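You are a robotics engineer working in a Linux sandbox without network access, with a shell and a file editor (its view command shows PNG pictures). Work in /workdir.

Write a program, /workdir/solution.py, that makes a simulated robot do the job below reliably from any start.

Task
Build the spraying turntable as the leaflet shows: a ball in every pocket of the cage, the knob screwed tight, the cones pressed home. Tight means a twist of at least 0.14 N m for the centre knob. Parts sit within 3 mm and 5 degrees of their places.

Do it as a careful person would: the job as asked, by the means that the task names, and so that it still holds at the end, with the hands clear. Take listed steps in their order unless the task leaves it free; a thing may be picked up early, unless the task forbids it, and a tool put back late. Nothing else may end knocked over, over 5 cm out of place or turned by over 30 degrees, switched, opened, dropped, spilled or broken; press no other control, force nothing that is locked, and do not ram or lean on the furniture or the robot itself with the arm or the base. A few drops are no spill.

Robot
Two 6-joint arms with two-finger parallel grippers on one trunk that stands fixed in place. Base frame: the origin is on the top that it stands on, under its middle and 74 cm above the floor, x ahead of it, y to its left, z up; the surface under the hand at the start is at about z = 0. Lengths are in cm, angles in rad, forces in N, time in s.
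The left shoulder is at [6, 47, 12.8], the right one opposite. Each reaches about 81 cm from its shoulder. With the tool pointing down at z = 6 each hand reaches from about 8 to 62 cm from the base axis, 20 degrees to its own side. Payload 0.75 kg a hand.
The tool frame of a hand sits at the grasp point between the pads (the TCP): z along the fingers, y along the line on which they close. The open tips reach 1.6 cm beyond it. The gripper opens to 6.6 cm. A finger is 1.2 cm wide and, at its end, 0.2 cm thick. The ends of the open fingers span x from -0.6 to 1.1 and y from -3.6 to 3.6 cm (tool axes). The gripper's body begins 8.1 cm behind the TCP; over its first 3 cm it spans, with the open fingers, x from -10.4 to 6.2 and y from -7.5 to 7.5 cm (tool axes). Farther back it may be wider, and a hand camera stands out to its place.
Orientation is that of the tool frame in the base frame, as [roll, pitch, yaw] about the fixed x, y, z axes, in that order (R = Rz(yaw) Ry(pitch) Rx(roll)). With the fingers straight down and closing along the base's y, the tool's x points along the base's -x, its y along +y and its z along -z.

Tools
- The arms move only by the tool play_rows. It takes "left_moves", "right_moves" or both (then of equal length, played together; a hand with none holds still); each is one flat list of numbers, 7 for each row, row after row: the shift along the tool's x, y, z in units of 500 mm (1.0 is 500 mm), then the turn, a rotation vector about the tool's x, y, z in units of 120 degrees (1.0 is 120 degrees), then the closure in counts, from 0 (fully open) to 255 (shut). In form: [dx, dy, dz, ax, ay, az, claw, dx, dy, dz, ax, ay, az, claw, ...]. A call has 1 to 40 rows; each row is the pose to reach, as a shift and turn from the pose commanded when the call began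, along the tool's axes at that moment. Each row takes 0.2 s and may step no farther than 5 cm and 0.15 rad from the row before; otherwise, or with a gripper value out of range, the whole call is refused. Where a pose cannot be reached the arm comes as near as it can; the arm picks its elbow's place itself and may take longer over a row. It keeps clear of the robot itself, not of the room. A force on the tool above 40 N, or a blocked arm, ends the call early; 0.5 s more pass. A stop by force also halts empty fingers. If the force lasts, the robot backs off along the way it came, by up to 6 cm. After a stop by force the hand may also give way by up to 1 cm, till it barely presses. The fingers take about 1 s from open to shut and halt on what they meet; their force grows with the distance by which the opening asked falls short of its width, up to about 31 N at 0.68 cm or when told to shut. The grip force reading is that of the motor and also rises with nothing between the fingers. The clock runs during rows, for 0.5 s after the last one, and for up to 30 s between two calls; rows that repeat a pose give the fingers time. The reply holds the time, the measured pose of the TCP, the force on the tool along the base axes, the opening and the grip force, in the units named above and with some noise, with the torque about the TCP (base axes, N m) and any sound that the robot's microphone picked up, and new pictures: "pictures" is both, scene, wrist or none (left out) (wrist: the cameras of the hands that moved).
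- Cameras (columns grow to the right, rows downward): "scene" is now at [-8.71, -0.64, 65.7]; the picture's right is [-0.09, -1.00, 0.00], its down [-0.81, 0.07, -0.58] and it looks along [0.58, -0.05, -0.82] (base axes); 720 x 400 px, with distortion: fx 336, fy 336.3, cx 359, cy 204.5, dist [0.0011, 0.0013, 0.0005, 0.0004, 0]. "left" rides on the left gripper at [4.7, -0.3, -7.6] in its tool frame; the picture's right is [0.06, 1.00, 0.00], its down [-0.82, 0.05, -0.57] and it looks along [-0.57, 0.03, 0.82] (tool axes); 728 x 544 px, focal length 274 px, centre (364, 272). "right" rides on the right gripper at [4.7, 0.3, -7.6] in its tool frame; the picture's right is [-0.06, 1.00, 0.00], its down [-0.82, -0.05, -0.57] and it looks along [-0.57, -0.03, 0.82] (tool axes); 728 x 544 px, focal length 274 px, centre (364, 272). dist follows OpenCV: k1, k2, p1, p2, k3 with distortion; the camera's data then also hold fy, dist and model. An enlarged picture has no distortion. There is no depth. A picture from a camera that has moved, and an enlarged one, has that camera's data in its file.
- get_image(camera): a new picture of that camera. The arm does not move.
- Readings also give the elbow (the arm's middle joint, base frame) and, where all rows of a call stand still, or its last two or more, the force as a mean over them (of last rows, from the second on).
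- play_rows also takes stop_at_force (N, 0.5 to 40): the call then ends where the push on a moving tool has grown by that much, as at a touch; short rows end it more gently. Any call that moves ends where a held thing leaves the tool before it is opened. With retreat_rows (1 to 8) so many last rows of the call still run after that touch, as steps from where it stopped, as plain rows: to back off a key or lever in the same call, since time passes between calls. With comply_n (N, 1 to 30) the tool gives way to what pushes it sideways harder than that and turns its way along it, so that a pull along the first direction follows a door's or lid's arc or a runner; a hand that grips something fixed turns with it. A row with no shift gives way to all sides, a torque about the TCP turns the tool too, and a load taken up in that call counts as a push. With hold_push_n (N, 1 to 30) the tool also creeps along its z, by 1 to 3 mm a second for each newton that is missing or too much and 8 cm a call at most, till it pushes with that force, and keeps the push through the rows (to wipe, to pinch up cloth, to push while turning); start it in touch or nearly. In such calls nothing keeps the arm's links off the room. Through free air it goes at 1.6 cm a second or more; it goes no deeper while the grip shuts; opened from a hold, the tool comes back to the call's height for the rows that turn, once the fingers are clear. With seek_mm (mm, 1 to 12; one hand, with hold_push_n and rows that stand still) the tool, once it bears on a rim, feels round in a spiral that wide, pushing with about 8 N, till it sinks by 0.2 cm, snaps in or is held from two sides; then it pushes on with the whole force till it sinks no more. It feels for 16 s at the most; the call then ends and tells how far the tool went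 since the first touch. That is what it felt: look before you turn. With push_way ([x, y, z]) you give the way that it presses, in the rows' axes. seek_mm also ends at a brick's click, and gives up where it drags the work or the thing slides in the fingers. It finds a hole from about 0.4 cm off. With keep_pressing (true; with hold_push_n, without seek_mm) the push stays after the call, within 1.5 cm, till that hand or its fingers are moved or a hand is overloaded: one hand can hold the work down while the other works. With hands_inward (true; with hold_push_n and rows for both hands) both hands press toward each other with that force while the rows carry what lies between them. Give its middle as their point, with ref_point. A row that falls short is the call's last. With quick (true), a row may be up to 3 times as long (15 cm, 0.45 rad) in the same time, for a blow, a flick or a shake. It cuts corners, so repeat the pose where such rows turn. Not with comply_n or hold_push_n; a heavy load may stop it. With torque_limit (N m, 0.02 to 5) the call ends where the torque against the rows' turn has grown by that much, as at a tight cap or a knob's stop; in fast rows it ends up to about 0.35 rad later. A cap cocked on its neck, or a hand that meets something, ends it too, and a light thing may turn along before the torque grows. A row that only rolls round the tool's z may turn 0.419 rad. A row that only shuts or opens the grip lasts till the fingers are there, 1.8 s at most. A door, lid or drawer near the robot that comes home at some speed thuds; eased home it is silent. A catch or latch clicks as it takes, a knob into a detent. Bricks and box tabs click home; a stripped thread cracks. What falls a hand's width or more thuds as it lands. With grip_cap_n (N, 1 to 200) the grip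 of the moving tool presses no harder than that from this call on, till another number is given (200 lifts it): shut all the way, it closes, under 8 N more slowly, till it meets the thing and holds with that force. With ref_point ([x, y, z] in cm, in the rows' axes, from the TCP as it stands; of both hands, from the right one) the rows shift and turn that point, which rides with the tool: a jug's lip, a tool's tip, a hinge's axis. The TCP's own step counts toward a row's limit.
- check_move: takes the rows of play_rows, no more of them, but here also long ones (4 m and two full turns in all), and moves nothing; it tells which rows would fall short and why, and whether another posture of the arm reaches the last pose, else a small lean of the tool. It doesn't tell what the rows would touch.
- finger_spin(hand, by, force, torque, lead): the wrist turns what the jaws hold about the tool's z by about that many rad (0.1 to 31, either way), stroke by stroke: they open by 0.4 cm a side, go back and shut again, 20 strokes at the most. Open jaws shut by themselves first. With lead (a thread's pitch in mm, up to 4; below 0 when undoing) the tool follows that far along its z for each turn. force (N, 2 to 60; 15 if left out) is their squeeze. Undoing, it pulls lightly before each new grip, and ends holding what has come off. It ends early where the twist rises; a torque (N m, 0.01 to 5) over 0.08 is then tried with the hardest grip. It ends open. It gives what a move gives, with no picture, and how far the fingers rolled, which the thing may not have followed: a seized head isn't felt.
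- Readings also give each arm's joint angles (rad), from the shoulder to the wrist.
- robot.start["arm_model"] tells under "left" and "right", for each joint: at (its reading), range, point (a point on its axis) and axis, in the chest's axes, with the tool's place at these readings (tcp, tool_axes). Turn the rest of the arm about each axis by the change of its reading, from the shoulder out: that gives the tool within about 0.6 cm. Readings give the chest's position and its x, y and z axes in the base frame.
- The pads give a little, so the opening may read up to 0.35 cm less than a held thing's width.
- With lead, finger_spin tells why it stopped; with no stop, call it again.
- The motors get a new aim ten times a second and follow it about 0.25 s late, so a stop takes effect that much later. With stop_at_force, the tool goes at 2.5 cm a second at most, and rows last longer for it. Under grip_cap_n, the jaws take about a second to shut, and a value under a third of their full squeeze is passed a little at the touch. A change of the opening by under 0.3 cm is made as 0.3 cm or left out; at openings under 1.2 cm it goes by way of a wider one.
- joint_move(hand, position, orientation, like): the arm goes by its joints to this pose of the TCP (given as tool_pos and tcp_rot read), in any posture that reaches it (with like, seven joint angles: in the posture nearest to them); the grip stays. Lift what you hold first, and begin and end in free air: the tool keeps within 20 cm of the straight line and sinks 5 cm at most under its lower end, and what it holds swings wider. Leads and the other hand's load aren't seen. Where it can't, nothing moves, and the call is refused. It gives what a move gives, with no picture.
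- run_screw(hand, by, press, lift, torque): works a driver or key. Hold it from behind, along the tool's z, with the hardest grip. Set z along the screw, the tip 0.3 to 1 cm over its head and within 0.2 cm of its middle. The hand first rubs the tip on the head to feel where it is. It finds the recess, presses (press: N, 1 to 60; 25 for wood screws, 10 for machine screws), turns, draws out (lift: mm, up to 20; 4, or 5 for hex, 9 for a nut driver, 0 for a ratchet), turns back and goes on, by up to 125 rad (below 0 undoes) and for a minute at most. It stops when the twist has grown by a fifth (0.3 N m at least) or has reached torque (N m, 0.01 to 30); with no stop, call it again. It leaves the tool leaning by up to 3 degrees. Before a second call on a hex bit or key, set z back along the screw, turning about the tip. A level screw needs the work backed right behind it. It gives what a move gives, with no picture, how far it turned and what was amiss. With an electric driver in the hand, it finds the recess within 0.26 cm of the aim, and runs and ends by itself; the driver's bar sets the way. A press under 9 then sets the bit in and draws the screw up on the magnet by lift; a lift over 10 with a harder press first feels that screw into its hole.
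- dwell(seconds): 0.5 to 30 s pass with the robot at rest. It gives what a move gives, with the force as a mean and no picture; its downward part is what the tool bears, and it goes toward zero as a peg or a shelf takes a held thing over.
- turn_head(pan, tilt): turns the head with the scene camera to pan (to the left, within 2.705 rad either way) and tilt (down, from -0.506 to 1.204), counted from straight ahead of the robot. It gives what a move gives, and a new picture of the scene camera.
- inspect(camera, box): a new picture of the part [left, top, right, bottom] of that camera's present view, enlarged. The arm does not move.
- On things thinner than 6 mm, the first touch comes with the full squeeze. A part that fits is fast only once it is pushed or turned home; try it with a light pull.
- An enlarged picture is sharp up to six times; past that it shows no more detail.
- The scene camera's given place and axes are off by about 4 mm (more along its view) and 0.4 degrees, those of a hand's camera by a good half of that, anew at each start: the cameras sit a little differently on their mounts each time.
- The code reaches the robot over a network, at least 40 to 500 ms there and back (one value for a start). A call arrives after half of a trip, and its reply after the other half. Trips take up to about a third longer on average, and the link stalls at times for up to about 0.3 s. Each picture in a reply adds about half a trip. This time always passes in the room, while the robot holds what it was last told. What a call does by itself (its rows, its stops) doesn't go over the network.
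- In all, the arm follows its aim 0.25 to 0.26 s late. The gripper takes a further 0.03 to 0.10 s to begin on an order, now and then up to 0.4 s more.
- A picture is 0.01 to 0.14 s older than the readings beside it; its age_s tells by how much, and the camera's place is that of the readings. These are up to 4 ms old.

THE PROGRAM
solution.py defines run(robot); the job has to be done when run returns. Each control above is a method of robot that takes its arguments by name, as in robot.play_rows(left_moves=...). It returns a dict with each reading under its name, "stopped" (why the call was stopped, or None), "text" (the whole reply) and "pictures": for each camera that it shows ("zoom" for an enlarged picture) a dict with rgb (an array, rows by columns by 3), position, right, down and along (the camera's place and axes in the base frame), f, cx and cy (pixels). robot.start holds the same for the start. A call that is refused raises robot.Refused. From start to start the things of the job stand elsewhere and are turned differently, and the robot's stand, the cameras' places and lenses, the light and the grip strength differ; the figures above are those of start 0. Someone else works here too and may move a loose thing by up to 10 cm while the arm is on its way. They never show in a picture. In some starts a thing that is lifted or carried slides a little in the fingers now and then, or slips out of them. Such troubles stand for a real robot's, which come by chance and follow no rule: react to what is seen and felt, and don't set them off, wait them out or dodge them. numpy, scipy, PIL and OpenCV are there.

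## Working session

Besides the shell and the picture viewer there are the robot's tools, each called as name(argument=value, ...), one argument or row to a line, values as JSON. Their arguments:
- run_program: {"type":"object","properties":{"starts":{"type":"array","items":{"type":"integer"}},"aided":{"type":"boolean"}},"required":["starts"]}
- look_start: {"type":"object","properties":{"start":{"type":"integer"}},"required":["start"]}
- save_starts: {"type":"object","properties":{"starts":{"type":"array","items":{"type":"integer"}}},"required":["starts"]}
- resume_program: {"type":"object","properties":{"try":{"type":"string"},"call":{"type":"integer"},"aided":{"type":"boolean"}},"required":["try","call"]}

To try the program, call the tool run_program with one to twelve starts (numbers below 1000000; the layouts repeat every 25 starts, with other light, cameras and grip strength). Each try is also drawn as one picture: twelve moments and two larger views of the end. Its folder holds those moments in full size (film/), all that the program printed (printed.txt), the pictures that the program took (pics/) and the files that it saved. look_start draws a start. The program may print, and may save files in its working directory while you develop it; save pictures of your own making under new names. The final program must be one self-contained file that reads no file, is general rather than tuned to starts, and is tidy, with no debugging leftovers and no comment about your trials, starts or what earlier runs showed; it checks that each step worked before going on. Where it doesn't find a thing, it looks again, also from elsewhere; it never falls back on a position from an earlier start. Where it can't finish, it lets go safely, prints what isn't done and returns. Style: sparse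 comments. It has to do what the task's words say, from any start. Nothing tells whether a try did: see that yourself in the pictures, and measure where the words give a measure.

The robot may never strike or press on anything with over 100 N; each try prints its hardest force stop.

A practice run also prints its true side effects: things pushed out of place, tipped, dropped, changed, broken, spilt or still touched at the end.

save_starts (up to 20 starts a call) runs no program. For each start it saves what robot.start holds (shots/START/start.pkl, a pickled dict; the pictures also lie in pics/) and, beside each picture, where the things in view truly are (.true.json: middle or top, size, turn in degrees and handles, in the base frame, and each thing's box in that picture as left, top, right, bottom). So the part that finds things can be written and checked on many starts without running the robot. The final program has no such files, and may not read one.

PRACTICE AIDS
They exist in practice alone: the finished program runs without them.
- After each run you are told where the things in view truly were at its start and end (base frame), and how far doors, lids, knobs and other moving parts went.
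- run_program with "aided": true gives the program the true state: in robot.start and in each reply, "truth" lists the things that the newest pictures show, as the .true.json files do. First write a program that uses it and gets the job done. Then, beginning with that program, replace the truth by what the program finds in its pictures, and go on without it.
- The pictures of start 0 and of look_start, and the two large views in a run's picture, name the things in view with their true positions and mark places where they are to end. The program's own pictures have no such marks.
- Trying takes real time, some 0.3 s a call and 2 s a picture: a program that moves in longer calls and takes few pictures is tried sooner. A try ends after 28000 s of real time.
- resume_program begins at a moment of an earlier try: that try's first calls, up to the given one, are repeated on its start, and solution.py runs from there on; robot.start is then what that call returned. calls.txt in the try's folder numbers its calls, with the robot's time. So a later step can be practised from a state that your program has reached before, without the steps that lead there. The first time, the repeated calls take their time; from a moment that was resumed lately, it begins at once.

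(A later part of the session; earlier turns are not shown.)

```bash
cd /workdir; cat src/f_job.py
```

```text
from e_bench import *  #dev


# ---------------------------------------------------------------- handling parts

PARKS = {'left': frame([36, 50, 32], DOWN), 'right': frame([36, -45, 34], DOWN)}
SIGHTINGS, PATIENCE = 7, 7
FIT_PLAN, UNFIT_PLAN = 9.0, 45.0
STUD, CLEAR_OF_POST, STROKE, TWIST = 7.55, 10.0, 2.55, 0.24


def standoff(tool):
    return shifted(tool, 2.5 * Z - 3 * tool[..., :3, 2])


class Handling:
    """Calibrating the arms, choosing grips, and taking parts up and setting them down."""

    def __init__(self, robot):
        self.robot, self.bench = robot, Bench(robot)
        self.arms, self.misses = [Arm(robot, name) for name in PARKS], []

    def travel(self, arm, goal):
        for other in self.arms:
            if other is not arm:
                self.park(other)
        opening = FULL_WIDTH * (1 - arm.claw / 255) if arm.load is None else arm.load.width
        arm.travel(arm.route(goal, self.bench.blocks(), opening))

    def park(self, arm):
        if not arm.parked:
            if self.bench.stack is not None:
                self.withdraw(arm)
                arm.travel(arm.route(PARKS[arm.name], self.bench.blocks(), arm.width))
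            if not arm.command_known:
                arm.jump(PARKS[arm.name])
            arm.parked = True

    def withdraw(self, arm):
        """Free a hand from whatever it was at, keeping hold of a part that it carries."""
        arm.trim = np.zeros(6)
        if arm.load and not arm.holding():
            arm.load = None
        if arm.load is None and arm.claw > 250:
            arm.go(arm.pose())
            arm.grip(arm.width + 1.2)
        lowest = apply(arm.pose() @ arm.held, arm.load.bulk[:, :3])[:, 2].min() if arm.load else arm.pose()[2, 3]
        if lowest < 10:
            arm.rise(min(10.5 - lowest, 8), 1.0)

    def park_both(self):
        for arm in self.arms:
            self.park(arm)

    def search(self, kind):
        """Look on the turntable, and then over the table with the hands' cameras, beginning behind the turntable."""
        bench = self.bench
        if kind not in SEAT:
            self.park_both()
            bench.loose[kind] += bench.strays(kind)
        behind = bench.stack[:3, 3] + 13 * unit((bench.stack[:3, 3] - bench.wide['position']) * [1, 1, 0])
        for x, y in [behind[:2]] + [(x, y) for y in (-25, 22, -55, 42, 0) for x in (52, 33, 16)]:
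            if self.candidates(kind):
                return
            tools = (frame([x, y, 0], SPINS) @ frame(R=turn([[0, 0.3, 0], [0, 0.7, 0]]) @ DOWN)[:, None]).reshape(-1, 4, 4)
            tools = tools @ frame([-4, 0, -20])
            costs = [arm.cost(arm.posture(tools), FULL_WIDTH, bench.blocks()) + abs(tools[:, 0, 1]) for arm in self.arms]
            which, k = np.unravel_index(np.argmin(costs), np.shape(costs))
            arm = self.arms[which]
            if costs[which][k] > 5:
                continue
            arm.set_opening(FULL_WIDTH)
            self.travel(arm, tools[k])
            top = TopView(arm.look()[0])
            boxes = [b for b in bench.clutter if b.top > BOARD_TOP and kind is not CONES]
            top.rule_out(bench.room + bench.own + boxes + bench.stack_blocks() + bench.loose_blocks())
            centres, radii, _ = arm.spheres(arm.q[None], FULL_WIDTH)
            top.rule_out_spheres(centres[0, :2 * len(FINGER)], radii[:2 * len(FINGER)] + 0.5)
            top.free &= norm(top.points - [x, y, 0]) < 22
            found = bench.find_small(top, kind) if kind not in SEAT else [bench.find_disc(top, kind, 0)]
            bench.loose[kind] += [T for T in found if T is not None and self.doubt(T) < 12]
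            say('search', kind.name, arm.name, x, y, [T[:3, 3] for T in bench.loose[kind]])  #dev
            show('search', top.view, [(kind.shape, Body(T)) for T in bench.loose[kind]])  #dev
        if not self.candidates(kind):
            self.misses = []
            raise Setback(f'no loose {kind.name} is to be found')

    def calibrate(self, arm):
        """Look at the discs from the postures that tell most about the errors of the arm's readings."""
        if len(arm.sightings) >= SIGHTINGS:
            return
        bench = self.bench
        discs = [(bench.top.shape, Body(bench.stack))] + [(k.shape, Body(T)) for k in SEAT for T in bench.loose.get(k, [])]
        discs.sort(key=lambda d: norm(d[1].T[:3, 3] - arm.chain.shoulder))
        leans = turn([[0, 0, 0], [0, 0.6, 0], [0, -0.6, 0], [0.55, 0, 0], [-0.55, 0, 0]]) @ DOWN
        tools = np.concatenate([frame(body.T[:3, 3] + 2 * Z, SPINS[::2, None, :3, :3] @ leans).reshape(-1, 4, 4)
                                for _, body in discs[:2]]) @ frame([-0.5, 0, -12.5])
        q = arm.posture(tools)
        cost = arm.cost(q, FULL_WIDTH, bench.blocks())
        for nudge in (*ring(4, 2.5), -3 * Z):
            cost += arm.cost(arm.posture(shifted(tools, nudge)), FULL_WIDTH, bench.blocks()) / 3
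        tools, q, cost = tools[cost < 4], q[cost < 4], cost[cost < 4]
        while len(arm.sightings) < SIGHTINGS:
            J = arm.camera_model(q)[1] / np.repeat([0.06, 0.003], 3)[:, None]
            news = np.linalg.slogdet(np.eye(6) + J @ arm.error_cov @ np.swapaxes(J, 1, 2))[1]
            k = (news - cost - 0.7 * abs(q - arm.q).max(1)).argmax()
            cost[k] = np.inf
            self.travel(arm, tools[k])
            if not arm.sightings:
                gains = TopView(arm.look()[0]).gains
                arm.gains = arm.gains * gains / gains.mean()
            view, hand = arm.look((1.5, 1.5, 1.5, 0.1, 0.1, 0.1))
            near = [(view, shape, body) for shape, body in discs if norm(body.T[:3, 3] - hand.T[:3, 3]) < 25]
            near.sort(key=lambda s: norm(s[2].T[:3, 3] - apply(hand.T, 12 * Z)))
            J = arm.camera_model(arm.q[None])[1][0]
            doubt = np.sqrt(np.diag(J @ arm.error_cov @ J.T)[3:5].max())
            tries, steps = [], (0, -0.07, 0.07) if doubt > 0.02 else (0,)
            for guess in [hand.prior @ frame(R=turn([a, b, 0])) for a in steps for b in steps]:
                hand.T = guess
                fit(near[:1], (20, 14, 9, 5))
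                tries.append((fit(near, (5, 3, 2))[0], hand.T, hand.cov))
            share, hand.T, hand.cov = max(tries, key=lambda t: t[0])
            say('calibrate', arm.name, share, doubt, twist(inv(hand.prior) @ hand.T) * np.repeat([10, 57], 3), arm.gains)  #dev
            show('cal', view, [s[1:] for s in near])  #dev
            if share < 0.35:
                raise Setback(f'the {arm.name} hand does not see a disc where the head did')
            arm.learn(hand)

    # Choosing.

    def doubt(self, part):
        """A cost for places where a part was sought or gripped in vain."""
        return 4.0 * sum(norm(part[:3, 3] - place) < 1.5 for place, _ in self.misses)

    def candidates(self, kind):
        return [T for T in self.bench.loose[kind] if self.doubt(T) < 20]

    def placings(self, arm, kind, held, goals, blocks):
        """Tool poses that put a held part at one of the goals, in any turn; their costs and their goals."""
        helds = frame(held[:3, 3], inv(kind.grips)) if kind is BALLS else held[None]
        tools = goals[:, None, None] @ SPINS[:, None] @ inv(helds)
        which = np.broadcast_to(np.arange(len(goals))[:, None, None], tools.shape[:3]).ravel()
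        awkward = np.broadcast_to(kind.awkward * 2 if kind is BALLS else 0, tools.shape[:3]).ravel()
        tools = tools.reshape(-1, 4, 4)
        above = shifted(tools, (CLEAR_OF_POST - goals[0, 2, 3] if kind in SEAT else 5) * Z)
        down, up = (arm.cost(arm.posture(T), kind.width + 1, blocks) for T in (tools, above))
        return tools, awkward + down + 0.5 * up, which

    def onward(self, arm, kind, goals):
        """For each lean of the grip, the cost of putting the part at a goal."""
        blocks = self.bench.blocks()
        if kind is BALLS:
            return kind.awkward + self.placings(arm, kind, inv(kind.grips[0]), goals, blocks)[1].min()
        return np.array([awkward + self.placings(arm, kind, inv(grip), goals, blocks)[1].min()
                         if awkward < RELAY_ONLY else np.inf for grip, awkward in zip(kind.grips, kind.awkward)])

    def takings(self, arm, kind, part):
        """Grips on a part by turn and lean, and their costs."""
        grips, blocks = SPINS[:, None] @ kind.grips, self.bench.blocks(part)
        tools = part @ grips.reshape(-1, 4, 4)
        q = arm.posture(tools)
        cost = arm.cost(q, kind.opening, blocks) + 0.25 * np.nan_to_num(abs(q[:, 3:] - arm.q[3:]).max(1))
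        for _, tried in self.misses:
            cost += 5 * (apart(tried, tools) < 3)
        ok = cost < 60
        cost[ok] += 0.5 * arm.cost(arm.posture(standoff(tools[ok])), kind.opening, blocks)
        return grips, cost.reshape(grips.shape[:2])

    def direct_plan(self, kind, parts, onward):
        plans = []
        for arm, then in onward.items():
            for part in parts if then.min() < 100 else ():
                grips, cost = self.takings(arm, kind, part)
                k = np.unravel_index((cost + then).argmin(), cost.shape)
                plans.append(((cost + then)[k] + 0.5 * arm.parked + self.doubt(part), arm, part, grips[k], None))
        return min(plans, key=lambda p: p[0], default=(np.inf,))

    def free_places(self, kind, part=None, on_rim=False):
        """Poses on bare table, well clear of everything, the ones that both arms reach first."""
        grid = np.stack(np.meshgrid(np.arange(16, 52, 2.0), np.arange(-40, 41, 2.0), 0), -1).reshape(-1, 3)
        room = np.min([b.distance(grid) for b in self.bench.blocks(part)], 0) - norm(kind.bulk[:, :2]).max()
        reach = np.max([norm(grid - arm.chain.shoulder) for arm in self.arms], 0)
        score, places = np.minimum(room, 8) - 0.35 * np.maximum(reach - 54, 0) - 50 * (room < 3), []
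        for _ in range(3):
            places.append(grid[score.argmax()])
            score[norm(grid - places[-1]) < 10] = -np.inf
        rests = {BALLS: frame([BALL.radius * Z]), CONES: SPINS[::2] @ frame([-2.2, 0, 1.3], about(Y, np.pi / 2))}
        rests = KNOB_ON_RIM if on_rim else rests.get(kind, SPINS[:1])
        return np.concatenate([shifted(rests, p) for p in places])

    def aside(self, arm):
        """Places for the part that a hand holds."""
        return self.free_places(arm.load, on_rim=arm.load is KNOBS and arm.held[2, 2] > 0)

    def relay_plan(self, kind, parts, onward):
        """A plan that first lays a part where, and how, it can be taken for its goal.

        A knob that lies upside down is laid on its rim, from where a second relay sets it upright.
        """
        plans = []
        for part in parts:
            overturned, blocks = kind is KNOBS and part[2, 2] < -0.5, self.bench.blocks(part)
            places = self.free_places(kind, part, overturned)
            if overturned:
                later = np.array([min(self.takings(arm, kind, T)[1][:, abs(kind.leans) < 1].min() for arm in self.arms)
                                  for T in places])
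            else:
                later = np.array([self.direct_plan(kind, [T], onward)[0] for T in places])
            best = later.argsort()[:16 if overturned else 4]
            places, later = places[best], later[best]
            for arm in self.arms:
                grips, cost = self.takings(arm, kind, part)
                cost = cost + kind.awkward % RELAY_ONLY * (kind is not CONES)
                for k in zip(*np.unravel_index(cost.argsort(None)[:8], cost.shape)):
                    _, down, which = self.placings(arm, kind, inv(grips[k]), shifted(places, 0.1 * Z), blocks)
                    total = cost[k] + down + later[which] + self.doubt(part)
                    plans.append((total.min(), arm, part, grips[k], places[which[total.argmin()]]))
            if min(p[0] for p in plans) < FIT_PLAN:
                break
        return min(plans, key=lambda p: p[0])

    def plan(self, kind, goals):
        parts = self.candidates(kind)[:len(goals)]
        onward = {arm: self.onward(arm, kind, goals) for arm in self.arms}
        plan = self.direct_plan(kind, parts, onward)
        if plan[0] > FIT_PLAN:
            relay = self.relay_plan(kind, parts, onward)
            say('relay', plan[0], relay[0])  #dev
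            plan = relay if relay[0] + 4 < plan[0] else plan
        if plan[0] > UNFIT_PLAN:
            raise Setback(f'no hand can get at the {kind.name}')
        say('plan', kind.name, plan[0], plan[1].name, plan[2][:3, 3], 'lean', np.arccos(np.clip(-plan[3][2, 2], -1, 1)), plan[4] is not None and plan[4][:3, 3])  #dev
        return plan[1:]

    # Taking and setting down.

    def fetch(self, kind, goals):
        """Take up a part so that it can be put at one of the goals; gives the arm that holds it."""
        for arm in self.arms:
            if arm.load:
                aside = self.aside(arm)
                onward, back = (self.placings(arm, arm.load, arm.held, g, self.bench.blocks())[1].min() for g in (goals, aside))
                if arm.load is kind and kind is not KNOBS and onward < max(FIT_PLAN, back):
                    return arm
                self.set_down(arm, aside)
        for _ in range(6):
            if not self.candidates(kind):
                self.search(kind)
            arm, part, grip, relay = self.plan(kind, goals)
            if self.take(arm, kind, part, grip):
                if relay is None:
                    return arm
                self.set_down(arm, relay[None])
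        raise Setback(f'the {kind.name} could not be brought over')

    def take(self, arm, kind, part, grip):
        """False where the part lies otherwise than planned for."""
        bench = self.bench
        arm.set_opening(kind.opening)
        self.travel(arm, standoff(part @ grip))
        self.misses.append((part[:3, 3], part @ grip))
        view, _ = arm.look()
        seen = bench.recognise(view, kind, part, 0.3 if self.doubt(part) > 4 else 0.42)
        show('take', view, [(kind.shape, Body(part if seen is None else seen))])  #dev
        if seen is None:
            raise Setback(f'the {kind.name} is not where it was')
        bench.remove(kind, part)
        if seen[:3, 2] @ part[:3, 2] < 0.96 or norm(seen[:3, 3] - part[:3, 3]) > 1.6:
            bench.loose[kind].insert(0, seen)
            self.misses.pop()
            return False
        tool = seen @ grip
        arm.go(shifted(tool, 1.2 * Z))
        arm.correct(shifted(tool, 1.2 * Z), 0.7)
        arm.go(tool, 0.8)
        if not arm.settle(tool, 0.17, 0.17, 3) and not arm.settle(tool, 0.4, 0.35, 3):
            raise Setback(f'the fingers do not get round the {kind.name}')
        arm.grip(0)
        held = inv(arm.pose()) @ seen
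        say('grip', arm.width, held[:3, 3])  #dev
        middle = apply(held, kind.middle) * [1, 0, 1]
        squared = swing(held[:3, 2], unit(held[:3, 2] * [1, 0, 1])) @ held[:3, :3]
        arm.load, arm.held = kind, frame(middle, squared) @ frame(-kind.middle)
        self.check_hold(arm)
        outward = (apply(seen, kind.bulk[:, :3]) - bench.stack[:3, 3]) * [1, 1, 0]
        if bench.top is PLATTERS and seen[2, 3] < SEAT[PLATTERS] and (norm(outward) - kind.bulk[:, 3]).min() < 10.5:
            arm.go(shifted(arm.pose(), unit(outward.mean(0)) + 0.4 * Z), 0.7)  # out from under the platter's rim
        arm.rise(3.5, 1.2)
        self.check_hold(arm)
        self.misses.pop()
        return True

    def check_hold(self, arm):
        if arm.load and not arm.holding():
            name, arm.load = arm.load.name, None
            raise Setback(f'the {name} is not in the fingers')

    def carry(self, arm, goals, hover):
        """Bring the held part over one of the goals; gives its number and the tool's pose there."""
        kind, blocks = arm.load, self.bench.blocks()
        tools, cost, which = self.placings(arm, kind, arm.held, goals, blocks)
        k = np.argmin(cost + 0.4 * np.nan_to_num(abs(arm.posture(tools) - arm.q).max(1)))
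        say('carry', cost[k], which[k], tools[k][:3, 2])  #dev
        if cost[k] > UNFIT_PLAN:
            raise Setback(f'the {kind.name} cannot be brought to its place in this grip')
        self.travel(arm, shifted(tools[k], hover * Z))
        self.check_hold(arm)
        return which[k], tools[k]

    def let_go(self, arm, rise):
        width, arm.load = arm.load.width, None
        arm.grip(width + 1.1)
        arm.rise(rise)

    def set_down(self, arm, places):
        kind = arm.load
        for gap in (0, 0.4, 1):  # the fingers may reach below the part
            if self.placings(arm, kind, arm.held, shifted(places, gap * Z), self.bench.blocks())[1].min() < UNFIT_PLAN / 2:
                break
        k, tool = self.carry(arm, shifted(places, gap * Z), 1.5)
        arm.go(shifted(tool, 0.05 * Z), 0.6)
        arm.settle(tool, 0.5, 0.1, 2)
        self.let_go(arm, 4.5)
        self.bench.loose.setdefault(kind, []).insert(0, places[k])

    def slide_down(self, arm, tool):
        for height in np.r_[np.arange(-arm.miss(tool)[2] - 1.1, 0.3, -1.1), -0.1, -0.4]:
            arm.go(shifted(tool, height * Z), 0.7)
            left = -arm.miss(tool)[2]
            say('   slide', height, arm.miss(tool) * 10)  #dev
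            if left < 0.15:
                return
            arm.correct(shifted(tool, left * Z), 0.4)
        if left > 0.5:
            raise Setback(f'the {arm.load.name} does not slide down the post')

    def notice_slide(self, arm, shape, view, hand):
        """Seek the held part elsewhere between the pads, too."""
        guesses = [shifted(arm.held, [x, 0, z]) for z in (0, 0.5, 1, -0.5) for x in (0, -0.5, 0.5)]
        fits = [best_fit([view], shape, [T], (0.2, 0.2, 0.2, 0.07, 0.07, 0), (9, 6, 3, 2), hand) for T in guesses]
        say('   slides', np.array([f[0] for f in fits]))  #dev
        share, T = max(fits, key=lambda f: f[0])
        if share > fits[0][0] + 0.25:
            say('SLID', fits[0][0], share, twist(inv(arm.held) @ T) * np.repeat([10, 57], 3))  #dev
            arm.held = T

    def aim(self, arm, kind, seat):
        """The tool pose that puts the held part on a seat of the top disc, by both cameras."""
        bench = self.bench
        self.check_hold(arm)
        wide = bench.watch()
        near, hand = arm.look((0.15, 0.15, 0.15, 0.005, 0.005, 0.005))
        if kind is not BALLS:
            self.notice_slide(arm, kind.shape, near, hand)
        stack = Body(bench.stack, (0.5, 0.5, 0.05, 0.003, 0.003, 0.2 * (bench.top is not BASES)))
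        grip = Body(frame(apply(arm.held, kind.middle)), (0.25, 0.08, 0.25) + (0.015, 0.07, 0.015), hand)
        part = Body(frame(-arm.held[:3, :3] @ kind.middle, arm.held), (0, 0, 0, 0, 0, 0.05 * (kind in SEAT)), grip)
        sights = [bench.stack_sights(view, stack, (kind.shape, part)) for view in (near, wide)]
        held = [(view, kind.shape, part) for view in ((near,) if kind is BALLS else (near, wide))]
        sights = [s[0] for s in sights] + held + sights[0][1:] + sights[1][1:]
        shares = fit(sights, (9, 6, 4, 3, 2, 2))
        say('aim', np.array(shares), 'hand', twist(inv(hand.prior) @ hand.T) * np.repeat([10, 57], 3), 'stack', twist(inv(stack.prior) @ stack.T) * np.repeat([10, 57], 3), 'grip', twist(inv(grip.prior) @ grip.T) * np.repeat([10, 57], 3))  #dev
        for view in (near, wide): show('aim', view, [(bench.top.shape, stack), (kind.shape, part)])  #dev
        if max(shares[:2]) < 0.25:
            raise Setback('the turntable is not where it was')
        bench.restack(stack.T)
        arm.held = grip.T @ part.T
        goal, now = hand.prior @ inv(hand.T) @ stack.T @ frame(seat), hand.prior @ arm.held
        upright = np.eye(3) if kind is BALLS else swing(now[:3, 2], goal[:3, 2])
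        return frame(goal[:3, 3], upright @ now[:3, :3]) @ inv(arm.held)


# ---------------------------------------------------------------- the leaflet's steps

class Job(Handling):

    def __init__(self, robot):
        super().__init__(robot)
        self.fast = set()

    def seats(self, points):
        return self.bench.stack @ frame(np.reshape(points, (-1, 3)))

    def free_seats(self, kind, points):
        return [k for k in range(len(points)) if (kind, k) not in self.bench.fitted]

    def fit_disc(self, kind):
        bench = self.bench
        seat, hover = (SEAT[kind] - SEAT[bench.top]) * Z, (8.5 - SEAT[kind]) * Z
        arm = self.fetch(kind, self.seats(seat))
        _, tool = self.carry(arm, self.seats(seat), CLEAR_OF_POST - SEAT[kind])
        for _ in range(4):
            arm.settle(shifted(tool, hover), 0.15, 0.3, 3)
            tool = self.aim(arm, kind, seat)
            arm.settle(shifted(tool, hover), 0.15, 0.3, 3)
            if arm.enter(shifted(tool, (6.7 - SEAT[kind]) * Z), 0.6):
                break
        else:
            raise Setback(f'the {kind.name} does not go over the post')
        self.slide_down(arm, tool)
        bench.cover(kind, arm.pose() @ arm.held)
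        self.let_go(arm, 8.3 - SEAT[kind])

    def fit_balls(self):
        while free := self.free_seats(BALLS, POCKETS):
            mark(self, 'ball')  #dev
            seats = POCKETS[free] + 0.45 * Z
            arm = self.fetch(BALLS, self.seats(seats))
            k, _ = self.carry(arm, self.seats(seats), 1.6)
            tool = self.aim(arm, BALLS, seats[k])
            arm.go(shifted(tool, 0.7 * Z), 0.8)
            arm.settle(shifted(tool, 0.7 * Z), 0.15, 0.3, 3)
            arm.go(tool, 0.5)
            say('ball down', arm.miss(tool) * 10)  #dev
            self.check_hold(arm)
            self.let_go(arm, 5)
            self.bench.fitted[BALLS, free[k]] = frame(POCKETS[free[k]])

    def come_over(self, key, leans):
        """Bring an open hand down round a part that stands on the turntable."""
        bench, kind, options = self.bench, key[0], []
        part = bench.stack @ frame(bench.fitted[key][:3, 3])
        for arm in self.arms:
            grips, cost = self.takings(arm, kind, part)
            cost = cost + leans * abs(kind.leans) + 0.5 * arm.parked
            options.append((cost.min(), arm, grips[np.unravel_index(cost.argmin(), cost.shape)]))
        cost, arm, grip = min(options, key=lambda o: o[0])
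        say('come over', cost, arm.name, 'lean', np.arccos(np.clip(-grip[2, 2], -1, 1)))  #dev
        if cost > UNFIT_PLAN:
            raise Setback(f'no hand can get at the {kind.name} on the turntable')
        arm.set_opening(kind.opening)
        self.travel(arm, standoff(part @ grip))
        bench.watch()
        tool = frame(apply(bench.stack, bench.fitted[key][:3, 3]), part) @ grip
        arm.go(shifted(tool, 1.5 * Z))
        arm.correct(shifted(tool, 1.5 * Z))
        arm.go(tool, 0.8)
        arm.settle(tool, 0.12, 0.2, 4)
        return arm

    def fit_knob(self):
        self.tighten(self.come_over((KNOBS, 0), 200) if (KNOBS, 0) in self.bench.fitted else self.start_knob())
        self.fast.add((KNOBS, 0))

    def start_knob(self):
        """Set the knob on the stud and give it a turn. Where it has not taken the thread, lay it down for a new grip."""
        seat = (STUD - SEAT[PLATTERS]) * Z
        arm = self.fetch(KNOBS, self.seats(seat))
        self.carry(arm, self.seats(seat), 1.8)
        arm.roll(-STROKE)
        tool = self.aim(arm, KNOBS, seat)
        arm.settle(shifted(tool, 0.8 * Z), 0.2, 0.3, 2)
        arm.enter(tool, -0.05)
        arm.press(tool, 5)
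        arm.load = None
        arm.roll(STROKE, 0.3)
        low, arm.trim = arm.pose(), np.zeros(6)
        arm.press(low, -5)
        say('knob on', arm.miss(low) * 10, arm.miss(self.aim(arm, KNOBS, seat)) * 10)  #dev
        if arm.miss(low)[2] < -0.35 or norm(arm.miss(self.aim(arm, KNOBS, seat))) > 0.7:
            arm.load = KNOBS
            arm.rise(2)
            self.set_down(arm, self.aside(arm))
            raise Setback('the knob has not taken the thread')
        arm.press(low, 0)
        arm.grip(KNOBS.opening)
        self.bench.fitted[KNOBS, 0] = frame(seat)
        return arm

    def tighten(self, arm):
        """Strokes of the wrist, gripping anew for each, till the knob is tight."""
        running = []
        for _ in range(14):
            arm.roll(-STROKE)
            self.bench.watch()
            upright = swing(arm.pose()[:3, 2], -Z) @ arm.pose()[:3, :3]
            arm.settle(frame([*self.bench.stack[:2, 3], 9.05], upright), 0.12, 0.2, 5)
            arm.grip(0)
            if abs(arm.width - KNOBS.width) > 0.4:
                raise Setback('the knob is not between the fingers')
            while arm.wrist() < STROKE - 0.01:
                if arm.roll(STROKE, 0.25, torque_limit=0.1):
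                    running.append(arm.torque())
                    say('running', running[-1], arm.pose()[:3, 3])  #dev
                    break
                if self.turn_home(arm, np.clip(np.median(running or 0), 0, 0.1)):
                    arm.roll(arm.wrist() - 0.03)
                    arm.grip(KNOBS.opening)
                    return arm.rise(5)
            arm.grip(KNOBS.opening)
        raise Setback('the knob does not get tight')

    def turn_home(self, arm, friction):
        """Small turns till the twist is well past what is asked. False where the knob still runs freely."""
        arm.press(arm.pose(), 2)
        twists = [0]
        while arm.wrist() < STROKE + 0.4 and len(twists) < (22 if np.mean(twists[-3:]) > 0.06 else 7):
            arm.roll(arm.wrist() + 0.04)
            twists.append(arm.torque() - friction)
            say('twist', arm.q[5], twists[-1], arm.force[2])  #dev
            if len(twists) > 2 and np.mean(twists[-2:]) > TWIST:
                return True
        return False

    def fit_cones(self):
        for _ in range(len(SOCKETS) * 2):
            mark(self, 'cone')  #dev
            standing = [key for key in self.bench.fitted if key not in self.fast]
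            if standing:
                self.press_home(standing[0])
            elif free := self.free_seats(CONES, SOCKETS):
                self.set_cone(free)

    def set_cone(self, free):
        """Put a cone's peg into a socket, far enough to stand."""
        arm = self.fetch(CONES, self.seats(SOCKETS[free]))
        k = free[self.carry(arm, self.seats(SOCKETS[free]), 1.0)[0]]
        for nudge in [0 * Z] * 3 + list(ring(5, 0.11)):
            tool = shifted(self.aim(arm, CONES, SOCKETS[k]), nudge)
            arm.enter(tool, 0.25)
            for force, least in ((4, -0.15), (7, 0.05), (10, 0.15)):
                if least < arm.miss(tool)[2] < 0.5:
                    arm.press(tool, force)
            if arm.miss(tool)[2] > 0.44:
                break
            arm.go(shifted(tool, 0.6 * Z), 0.6)
        else:
            raise Setback('the cone does not go into its socket')
        self.check_hold(arm)
        self.bench.fitted[CONES, k] = frame(SOCKETS[k] - min(arm.miss(tool)[2], PEG) * Z)
        arm.press(tool, 0)
        self.let_go(arm, 5)

    def press_home(self, key):
        """Take a standing cone from above, and press harder till it snaps home."""
        arm = self.come_over(key, 10)
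        arm.grip(0)
        if abs(arm.width - CONES.width) > 0.4:
            raise Setback('the cone is not between the fingers')
        line, snapped = arm.pose(), False
        for force in np.arange(6, 31, 3):
            arm.press(line, force)
            snapped = 'snap' in arm.heard
            if snapped or norm(arm.force) > 34:
                break
        arm.press(line, 0)
        arm.grip(CONES.opening)
        arm.rise(5)
        self.bench.fitted[key] = frame(LOWEST[key])
        self.fast.add(key)

    def steps_left(self):
        top = self.bench.top
        steps = [('the cage on the base', top is BASES, lambda: self.fit_disc(CAGES)),
                 ('a ball in every pocket', top is not PLATTERS and self.free_seats(BALLS, POCKETS), self.fit_balls),
                 ('the platter on the balls', top is not PLATTERS, lambda: self.fit_disc(PLATTERS)),
                 ('the knob screwed tight', (KNOBS, 0) not in self.fast, self.fit_knob),
                 ('the cones pressed home', len(self.fast) < len(LOWEST), self.fit_cones)]
        return [(name, step) for name, left, step in steps if left]

    def work(self):
        """Look at how things stand and do the next open step, till none is left or no more headway is made."""
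        furthest, idle = (), 0
        while idle < PATIENCE:
            idle += 1
            try:
                mark(self, 'round')  #dev
                self.park_both()
                self.bench.survey()
                self.fast = {key for key in self.fast if self.bench.proud(key) < 0.2}
                if not self.steps_left():
                    return True
                headway = SEAT[self.bench.top], len(self.bench.fitted), len(self.fast)
                if headway > furthest:
                    furthest, idle = headway, 0
                for arm in self.arms:
                    self.calibrate(arm)
                mark(self, self.steps_left()[0][0])  #dev
                self.steps_left()[0][1]()
            except Exception as trouble:
                say('SETBACK', trouble, '' if isinstance(trouble, Setback) else _tb.format_exc())  #dev
                print('Setback:', trouble)
        return False

    def give_up(self):
        for arm in self.arms:
            try:
                self.withdraw(arm)
                if arm.load:
                    self.set_down(arm, self.aside(arm))
                self.park(arm)
            except Exception as trouble:
                print('Setback:', trouble)
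        print('Not done:', ', '.join(name for name, _ in self.steps_left()) or 'the last check')


def run(robot):
    job = Job(robot)
    if job.work():
        print('The turntable is built.')
    else:
        job.give_up()
```

```bash
cd /workdir; cat src/e_bench.py; cat dev/tail.py
```

```text
from d_arm import *  #dev


# ---------------------------------------------------------------- the bench: what lies where

SPINS = frame(R=about(Z, around(24)))
RELAY_ONLY = 50


class Kind:
    """A kind of part: its shape, its width in the grip, and how awkward each lean of the hand is on it.

    A lean that costs RELAY_ONLY or more can fetch the part but cannot fit it.
    """

    def __init__(self, name, shape, weight, width, middle, depth, leans):
        self.name, self.shape, self.weight, self.width, self.middle = name, shape, weight, width, middle * Z
        self.opening, self.leans = width + 1.8, np.array(sorted({s * a for a in leans for s in (-1, 1)}))
        self.awkward = np.array([leans[abs(a)] for a in self.leans], float)
        deeper = {CONE: 0.25, KNOB: -0.4}.get(shape, 0) * abs(np.sin(self.leans))
        off_axis = 0.25 * ((self.leans != 0) | (shape is not KNOB))
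        self.grips = frame(self.middle, about(Y, self.leans) @ DOWN) @ frame(np.outer(deeper - depth, Z) - np.outer(off_axis, X))
        if shape is BALL:
            self.bulk = np.array([[0, 0, 0, BALL.radius]])
        elif shape.solids[0, 3] > 5:
            plate = np.concatenate([ring(int(3 * r) + 1, r, 0.5) for r in np.linspace(0, shape.solids[0, 3] - 0.5, 5)])
            self.bulk = np.c_[plate, np.full(len(plate), 0.5)]
        else:
            self.bulk = np.array([[0, 0, z, r] for z, r in ((0.5, 0.5), (1.75, 1.3), (3.2, 1), (4.6, 0.5))]
                                 if shape is CONE else [[0, 0, 1.5, 1.6]])

    def blocks(self, T):
        if self.shape is BALL or T[2, 2] < 0.7:
            return [Block(p, (0, 0), r, p[2] + r) for p, r in zip(apply(T, self.bulk[:, :3]), self.bulk[:, 3])]
        return [Block(apply(T, [x, y, z]), (0, 0), (r0 + r1) / 2, apply(T, [x, y, z])[2])
                for x, y, _, r0, z, r1 in self.shape.solids]


BASES = Kind('base', BASE, 10, 1.5, 0, 0, {0: 0})
CAGES = Kind('cage', CAGE, 2, 3.8, 1.7, 1.1, {0: 0, 0.25: 2, 0.5: 5})
PLATTERS = Kind('platter', PLATTER, 4, 3.8, 1.8, 1.0, {0: 0, 0.25: 2, 0.5: 5})
BALLS = Kind('ball', BALL, 0.6, 2.5, 0, 1.05, {0: 0, 0.25: 0.4, 0.5: 1.2, 0.75: 3})
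KNOBS = Kind('knob', KNOB, 0.2, 3.15, 1.0, 1.0,
             {0: 0, 0.3: RELAY_ONLY, 0.55: RELAY_ONLY + 2, 0.8: RELAY_ONLY + 4, 2.35: RELAY_ONLY + 6})
CONES = Kind('cone', CONE, 0.2, 2.6, 1.75, 1.15,
             {0: 0, 0.35: 0.3, 0.7: 0.5, 0.9: 0.7, 1.1: 1.5, 1.27: 3, 1.57: RELAY_ONLY, 1.9: RELAY_ONLY})
SEAT = {BASES: 0.0, CAGES: 1.4, PLATTERS: 3.9}
LOWEST = {(KNOBS, 0): 2.8 * Z, **{(CONES, k): socket - PEG * Z for k, socket in enumerate(SOCKETS)}}


def levelled(T, z):
    return frame([*T[:2, 3], z], swing(T[:3, 2], Z) @ T[:3, :3])


class Bench:
    """What the head's camera tells of the room, the loose parts and the turntable as far as it is built."""

    def __init__(self, robot):
        self.robot, self.gains, self.camera, self.pans = robot, 1.0, None, [0.0, -0.25, 0.25]
        self.room, self.clutter, self.loose = [], [], {}
        self.top, self.stack, self.fitted = BASES, None, {}
        self.own = [Block((0, 0), (0, 0), 6, 70)]
        for name in ('left', 'right'):
            shoulder = Chain(robot.start, name).shoulder
            self.own += [Block(shoulder, (0, 0), 12.5, 2.5), Block(shoulder, (0, 0), 8.5, 14)]

    def view(self, picture):
        return View(picture, self.camera, self.camera.prior, self.gains)

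    def enlarge(self, low, high):
        """An enlargement between two corners, given as directions from the head's camera."""
        wide, size = self.wide, np.array(self.wide['rgb'].shape[1::-1])
        half = size * np.clip(max((high - low) * wide['f'] / size), 1 / 6, 1) / 2
        middle = np.clip((low + high) / 2 * wide['f'] + [wide['cx'], wide['cy']], half, size - half)
        box = np.r_[middle - half, middle + half].round().astype(int).tolist()
        return self.view(self.robot.inspect(camera='scene', box=box)['pictures']['zoom'])

    def close_up(self, points):
        q = apply(inv(camera_pose(self.wide)), points)
        return self.enlarge((q[:, :2] / q[:, 2:]).min(0), (q[:, :2] / q[:, 2:]).max(0))

    def stack_view(self):
        return self.close_up(self.stack[:3, 3] + np.r_[ring(12, 10.5, -1), ring(12, 8.5, 6)])

    def panorama(self):
        self.wide = self.robot.turn_head(pan=self.pans[0], tilt=0.95)['pictures']['scene']
        if self.camera is None:
            self.camera = Body(frame(self.wide['position']))
            gains = TopView(self.view(self.wide)).gains
            self.gains = gains / gains.mean()
        view, corner, tile = self.view(self.wide), np.array([-0.98, -0.31]), np.array([0.72, 0.4])
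        corners = [corner + [0.66 * i, 0.37 * j] for i in range(3) for j in range(2)]
        view.paste([self.enlarge(c, c + tile) for c in corners], corner, np.array([2.04, 0.77]), 1000)
        return view

    def fit_disc(self, view, shape, guess):
        """A disc's pose near a guess, and the share of its edges that agree."""
        height = 1.0 if self.stack is None else 0.0
        T = best_fit([view], shape, [guess], (2, 2, height, 0, 0, 0), (14, 9, 6))[1]
        return best_fit([view], shape, [spin(view, shape, T)], resting_spread(shape, height=height), (5, 4, 3, 2, 2))

    def find_disc(self, top, kind, z):
        fits = [self.fit_disc(top.view, kind.shape, frame(top.view.at_height(p, z + 1) - Z)) for p in top.discs(kind.shape)]
        share, T = max(fits, key=lambda f: f[0], default=(0, None))
        say('disc', kind.name, share, T[:3, 3] if share else None)  #dev
        return T if share > 0.35 else None

    def waiting(self):
        return [kind for kind in SEAT if SEAT[kind] > SEAT[self.top]]

    def survey(self):
        """Find everything anew. The arms have to be out of the way."""
        view = self.panorama()
        top = TopView(view)
        self.room = top.walls()
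        top.rule_out(self.room)
        self.room += top.leaflets()
        top.rule_out(self.room[2:])
        if self.stack is not None and self.waiting():  # the next disc may be on the post already
            kind = self.waiting()[0]
            T = self.find_disc(top, kind, SEAT[kind])
            if T is not None and norm((T - self.stack)[:2, 3]) < 1:
                self.cover(kind, T)
        discs = {k: self.find_disc(top, k, SEAT[k] * (k is self.top)) for k in [self.top] + self.waiting()}
        discs = {kind: T for kind, T in discs.items() if T is not None}
        if self.top not in discs:
            self.pans.append(self.pans.pop(0))
            raise Setback(f'the {self.top.name} cannot be seen')
        if self.stack is None:
            discs = self.align_camera(view, discs)
            top = TopView(view)
            top.rule_out(self.room)
        self.restack(discs[self.top])
        self.check_seats()
        self.loose = {k: [discs[k]] if k in discs else [] for k in self.waiting()}
        top.rule_out(self.own + self.stack_blocks() + self.loose_blocks())
        self.clutter = top.clutter()
        self.loose.update({kind: self.find_small(top, kind) for kind in (BALLS, KNOBS, CONES)})
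        say('survey', self.stack[:3, 3], {k.name: np.array([T[:3, 3] for T in v]) for k, v in self.loose.items()})  #dev
        show('survey', view, [(k.shape, Body(T)) for k, v in self.loose.items() for T in v] + [(self.top.shape, Body(self.stack))])  #dev

    def align_camera(self, view, discs):
        """Correct the camera's given pose by the discs that lie flat on the table; gives their poses then."""
        bodies = {k: Body(levelled(T, 0), resting_spread(k.shape)) for k, T in discs.items()}
        self.camera.spread[:] = np.repeat([0.4, 0.007], 3)
        fit([(view, k.shape, body) for k, body in bodies.items()])
        self.camera.spread[:] = 0
        return {k: body.T for k, body in bodies.items()}

    def find_small(self, top, kind):
        if kind is CONES:
            return top.cones([b for b in self.clutter if b.top <= BLOCK_TOP])
        return [self.resting(top.view, kind, T) for T in (top.balls() if kind is BALLS else top.knobs())]

    def strays(self, kind):
        """Parts that lie loose on the top disc, found as if its plate were the table."""
        view, plate, blocks = self.panorama(), self.top.blocks(self.stack)[0], self.stack_blocks()
        view.body = Body(shifted(view.body.world(), -plate.top * Z))
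        top = TopView(view)
        for block in blocks:
            block.top -= plate.top + 0.1
        top.rule_out(blocks)
        top.free &= plate.distance(top.points) < 0
        found = self.find_small(top, kind)
        show('strays', view, [(kind.shape, Body(T)) for T in found])  #dev
        return [shifted(T, plate.top * Z) for T in found]

    def resting(self, view, kind, T, earlier=None):
        """A ball's or the knob's pose along the line of sight, on the table or on a board.

        Where the head saw it earlier, the two lines of sight should meet at that height.
        """
        low = BALL.radius if kind is BALLS else T[2, 3]
        options = [(0, view.at_height(T[:3, 3], low))]
        for board in [b for b in self.clutter if b.top <= BLOCK_TOP]:
            point = view.at_height(T[:3, 3], board.top + 0.92 * low)
            options.append((max(board.distance(point * [1, 1, 0]), -1), point))
        if earlier is not None:
            head = self.view(self.wide)
            options.append((0.5, view.at_height(T[:3, 3], earlier[2, 3])))
            options = [(doubt + min(norm(head.at_height(earlier[:3, 3], p[2]) - p), 2.5), p) for doubt, p in options]
        return frame(min(options, key=lambda o: o[0])[1], T)

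    def restack(self, T):
        """Take the top disc's new pose, in the turn nearest to the one it had."""
        options = levelled(T, SEAT[self.top]) @ frame(R=about(Z, around(self.top.shape.symmetry)))
        self.stack = options[0 if self.stack is None else (options[:, :3, 0] @ self.stack[:3, 0]).argmax()]

    def cover(self, kind, T):
        self.top, self.stack, self.fitted = kind, levelled(T, SEAT[kind]), {}

    def watch(self):
        """Follow the top disc in a close picture, as far as the arms let it be seen."""
        view, was = self.stack_view(), self.stack
        T = best_fit([view], self.top.shape, [was], UPRIGHT, (14, 9, 6))[1]
        body = Body(spin(view, self.top.shape, T), resting_spread(self.top.shape))
        share = fit(self.stack_sights(view, body), (5, 4, 3, 2, 2))[0]
        say('watch', share, twist(inv(was) @ body.T) * np.repeat([10, 57], 3))  #dev
        if share > 0.3:
            self.restack(body.T)
        return view

    def check_seats(self):
        """See which seats of the top disc are taken, and how high the knob and the cones stand."""
        view, self.fitted = self.watch(), {}
        if self.top is CAGES:
            for k, pocket in enumerate(POCKETS):
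                centre = apply(self.stack, pocket)
                brow = centre + 0.8 * unit(np.cross(np.cross(view.eye() - centre, Z), view.eye() - centre))
                r, _, b = view.colours(brow, 0.08, 0.16)
                say('   pocket', k, np.median(b / r))  #dev
                if np.median(b / r) < 1.45:
                    self.fitted[BALLS, k] = frame(pocket)
        if self.top is PLATTERS:
            for key, lowest in LOWEST.items():
                kind = key[0]
                r, g, b = view.colours(apply(self.stack, lowest + kind.middle + 0.3 * Z), 0.3, 0.6)
                guesses = [frame(lowest + z * Z) for z in (0, 0.35, 0.7)]
                share, T = best_fit([view], kind.shape, guesses, (0.1, 0.1, 0.5, 0.03, 0.03, 0), (6, 4, 2, 2), Body(self.stack))
                say('   seat', kind.name, key[1], share, (T[:3, 3] - lowest) * 10, np.median(b / r), np.median(g))  #dev
                if share > 0.4 and (np.median(b / r) < 0.5 if kind is CONES else np.median(g) < 90):
                    self.fitted[key] = T
        show('seats', view, [(k.shape, Body(self.stack @ T)) for (k, _), T in self.fitted.items()] + [(self.top.shape, Body(self.stack))])  #dev

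    def proud(self, key):
        """How far the knob or a cone stands above its lowest place."""
        return self.fitted[key][2, 3] - LOWEST[key][2] if key in self.fitted else np.inf

    def stack_sights(self, view, body, *blockers):
        parts = [(kind.shape, Body(T, parent=body)) for (kind, _), T in self.fitted.items()]
        return [(view, self.top.shape, body, parts + list(blockers))] + [(view, *p, blockers) for p in parts if p[0] is CONE]

    def stack_blocks(self, but=None):
        blocks = BASES.blocks(frame(self.stack[:3, 3] * [1, 1, 0])) + self.top.blocks(self.stack)
        return blocks + self.blocks_of([(kind, self.stack @ T) for (kind, _), T in self.fitted.items()], but)

    def loose_blocks(self, but=None):
        return self.blocks_of([(kind, T) for kind, poses in self.loose.items() for T in poses], but)

    def blocks_of(self, parts, but):
        return [b for kind, T in parts if but is None or norm((T - but)[:3, 3]) > 0.5 for b in kind.blocks(T)]

    def blocks(self, but=None):
        return self.room + self.own + self.clutter + self.stack_blocks(but) + self.loose_blocks(but)

    def remove(self, kind, part):
        self.loose[kind] = [T for T in self.loose[kind] if T is not part]

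    def recognise(self, view, kind, part, least):
        """The part's pose in a close picture, or None where it is no longer there."""
        if kind is BALLS:
            score, T = slide(view, BALL, part, 1.5)
            share, T = best_fit([view], BALL, [self.resting(view, kind, T, part)], UPRIGHT, (2.5, 2))
            say('ball seen', score, share, T[:3, 3] - part[:3, 3])  #dev
            return T if score > 0.43 else None
        rests, middle = [], apply(part, 2.45 * Z if kind is CONES else kind.middle)
        if kind is CONES:
            rests = [T for T in cone_rests(middle[2] > 2) if T[:3, 2] @ part[:3, 2] > 0.75 or T[2, 2] > 0.9]
        if kind is KNOBS:
            rests = [T for T in [np.eye(4), *KNOB_ON_RIM] if T[:3, 2] @ part[:3, 2] > -0.3]
        fits = []
        for guess in [part] + [shifted(T, (middle - apply(T @ inv(part), middle)) * [1, 1, 0]) for T in rests]:
            T = slide(view, kind.shape, guess, 1.5)[1]
            foot = view.at_height(apply(T, kind.middle), apply(guess, kind.middle)[2])
            carrier = Body(frame(foot), resting_spread(kind.shape, guess, *((0.3, 0.02) if kind in SEAT else (0.12, 0))))
            body = Body(frame(-guess[:3, :3] @ kind.middle, guess), parent=carrier)
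            fits.append((fit([(view, kind.shape, body)], (14, 8, 5, 3, 2, 2))[0], body.world()))
        share, T = max(fits, key=lambda f: f[0] + 0.15 * (kind is KNOBS and f is fits[0]))
        T = knob_way_up(view, T) if kind is KNOBS else T
        say(kind.name, 'seen', share, T[:3, 3] - part[:3, 3], T[:3, 2], part[:3, 2], np.array([f[0] for f in fits]))  #dev
        return T if share > least else None

# ---- development hooks
import sys as _sys, pickle as _pickle, time as _time, traceback as _tb, os as _os, io as _io
_sys.path.insert(0, '/workdir/dev')
from guard import Guard as _Guard
np.set_printoptions(suppress=True, precision=2, linewidth=250)
_S = {'n': 0, 'robot': None, 'base': 0}
def _calls(): return _S['base'] + len(_S['robot'].log) - 1 if _S['robot'] else 0
def say(*a):
    with open('log.txt', 'a') as f:
        print('%d' % _calls(), *[('%.2f' % x if isinstance(x, float) else ' '.join(str(x).split())) for x in a], file=f)
def show(name, view, items):
    im = np.clip(view.rgb, 0, 255).astype(np.uint8)[..., ::-1].copy()
    for shape, body in items:
        for u in outline(view, shape, body)[1]:
            cv2.circle(im, tuple(int(x * 16) for x in u), 9, (0, 0, 255), -1, cv2.LINE_AA, 4)
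    _S['n'] += 1
    _os.makedirs('seen', exist_ok=True); cv2.imwrite('seen/%03d_%d_%s.jpg' % (_calls(), _S['n'] % 10, name), im, [1, 92])
_KINDS = {k: v for k, v in globals().items() if isinstance(v, (Kind, Shape, Sphere))}
class _P(_pickle.Pickler):
    def persistent_id(s, o):
        if o is _S['robot']: return 'robot'
        if isinstance(o, type) and o.__module__ == __name__: return 'class ' + o.__name__
        for k, v in _KINDS.items():
            if o is v: return k
class _U(_pickle.Unpickler):
    def persistent_load(s, k): return _S['robot'] if k == 'robot' else globals()[k.split()[-1]]
def mark(job, name):
    say('=====', name, 'clock', [r['clock'] for _, _, r in _S['robot'].log if 'clock' in r][-1], 'real', _time.time() - _S['robot'].t0)
    _os.makedirs('state', exist_ok=True)
    with open('state/%d.pkl' % _calls(), 'wb') as f: _P(f).dump(job)
def _load(path):
    _S['base'] = int(_os.path.basename(path)[:-4])
    return _U(open(path, 'rb')).load()
_run = run
def run(robot):
    robot = _S['robot'] = _Guard(robot, total=4500, idle=120)
    try:
        if '_trial' in globals(): _trial(robot)
        else: _run(robot)
    except Exception:
        say(_tb.format_exc()); print(_tb.format_exc()[-900:])
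    finally:
        say('end real', _time.time() - robot.t0)
        _pickle.dump([(n, k, {a: ({c: {x: y for x, y in p.items() if x != 'rgb'} for c, p in b.items()} if a == 'pictures' else b) for a, b in r.items()}) for n, k, r in robot.log], open('log.pkl', 'wb'))
```

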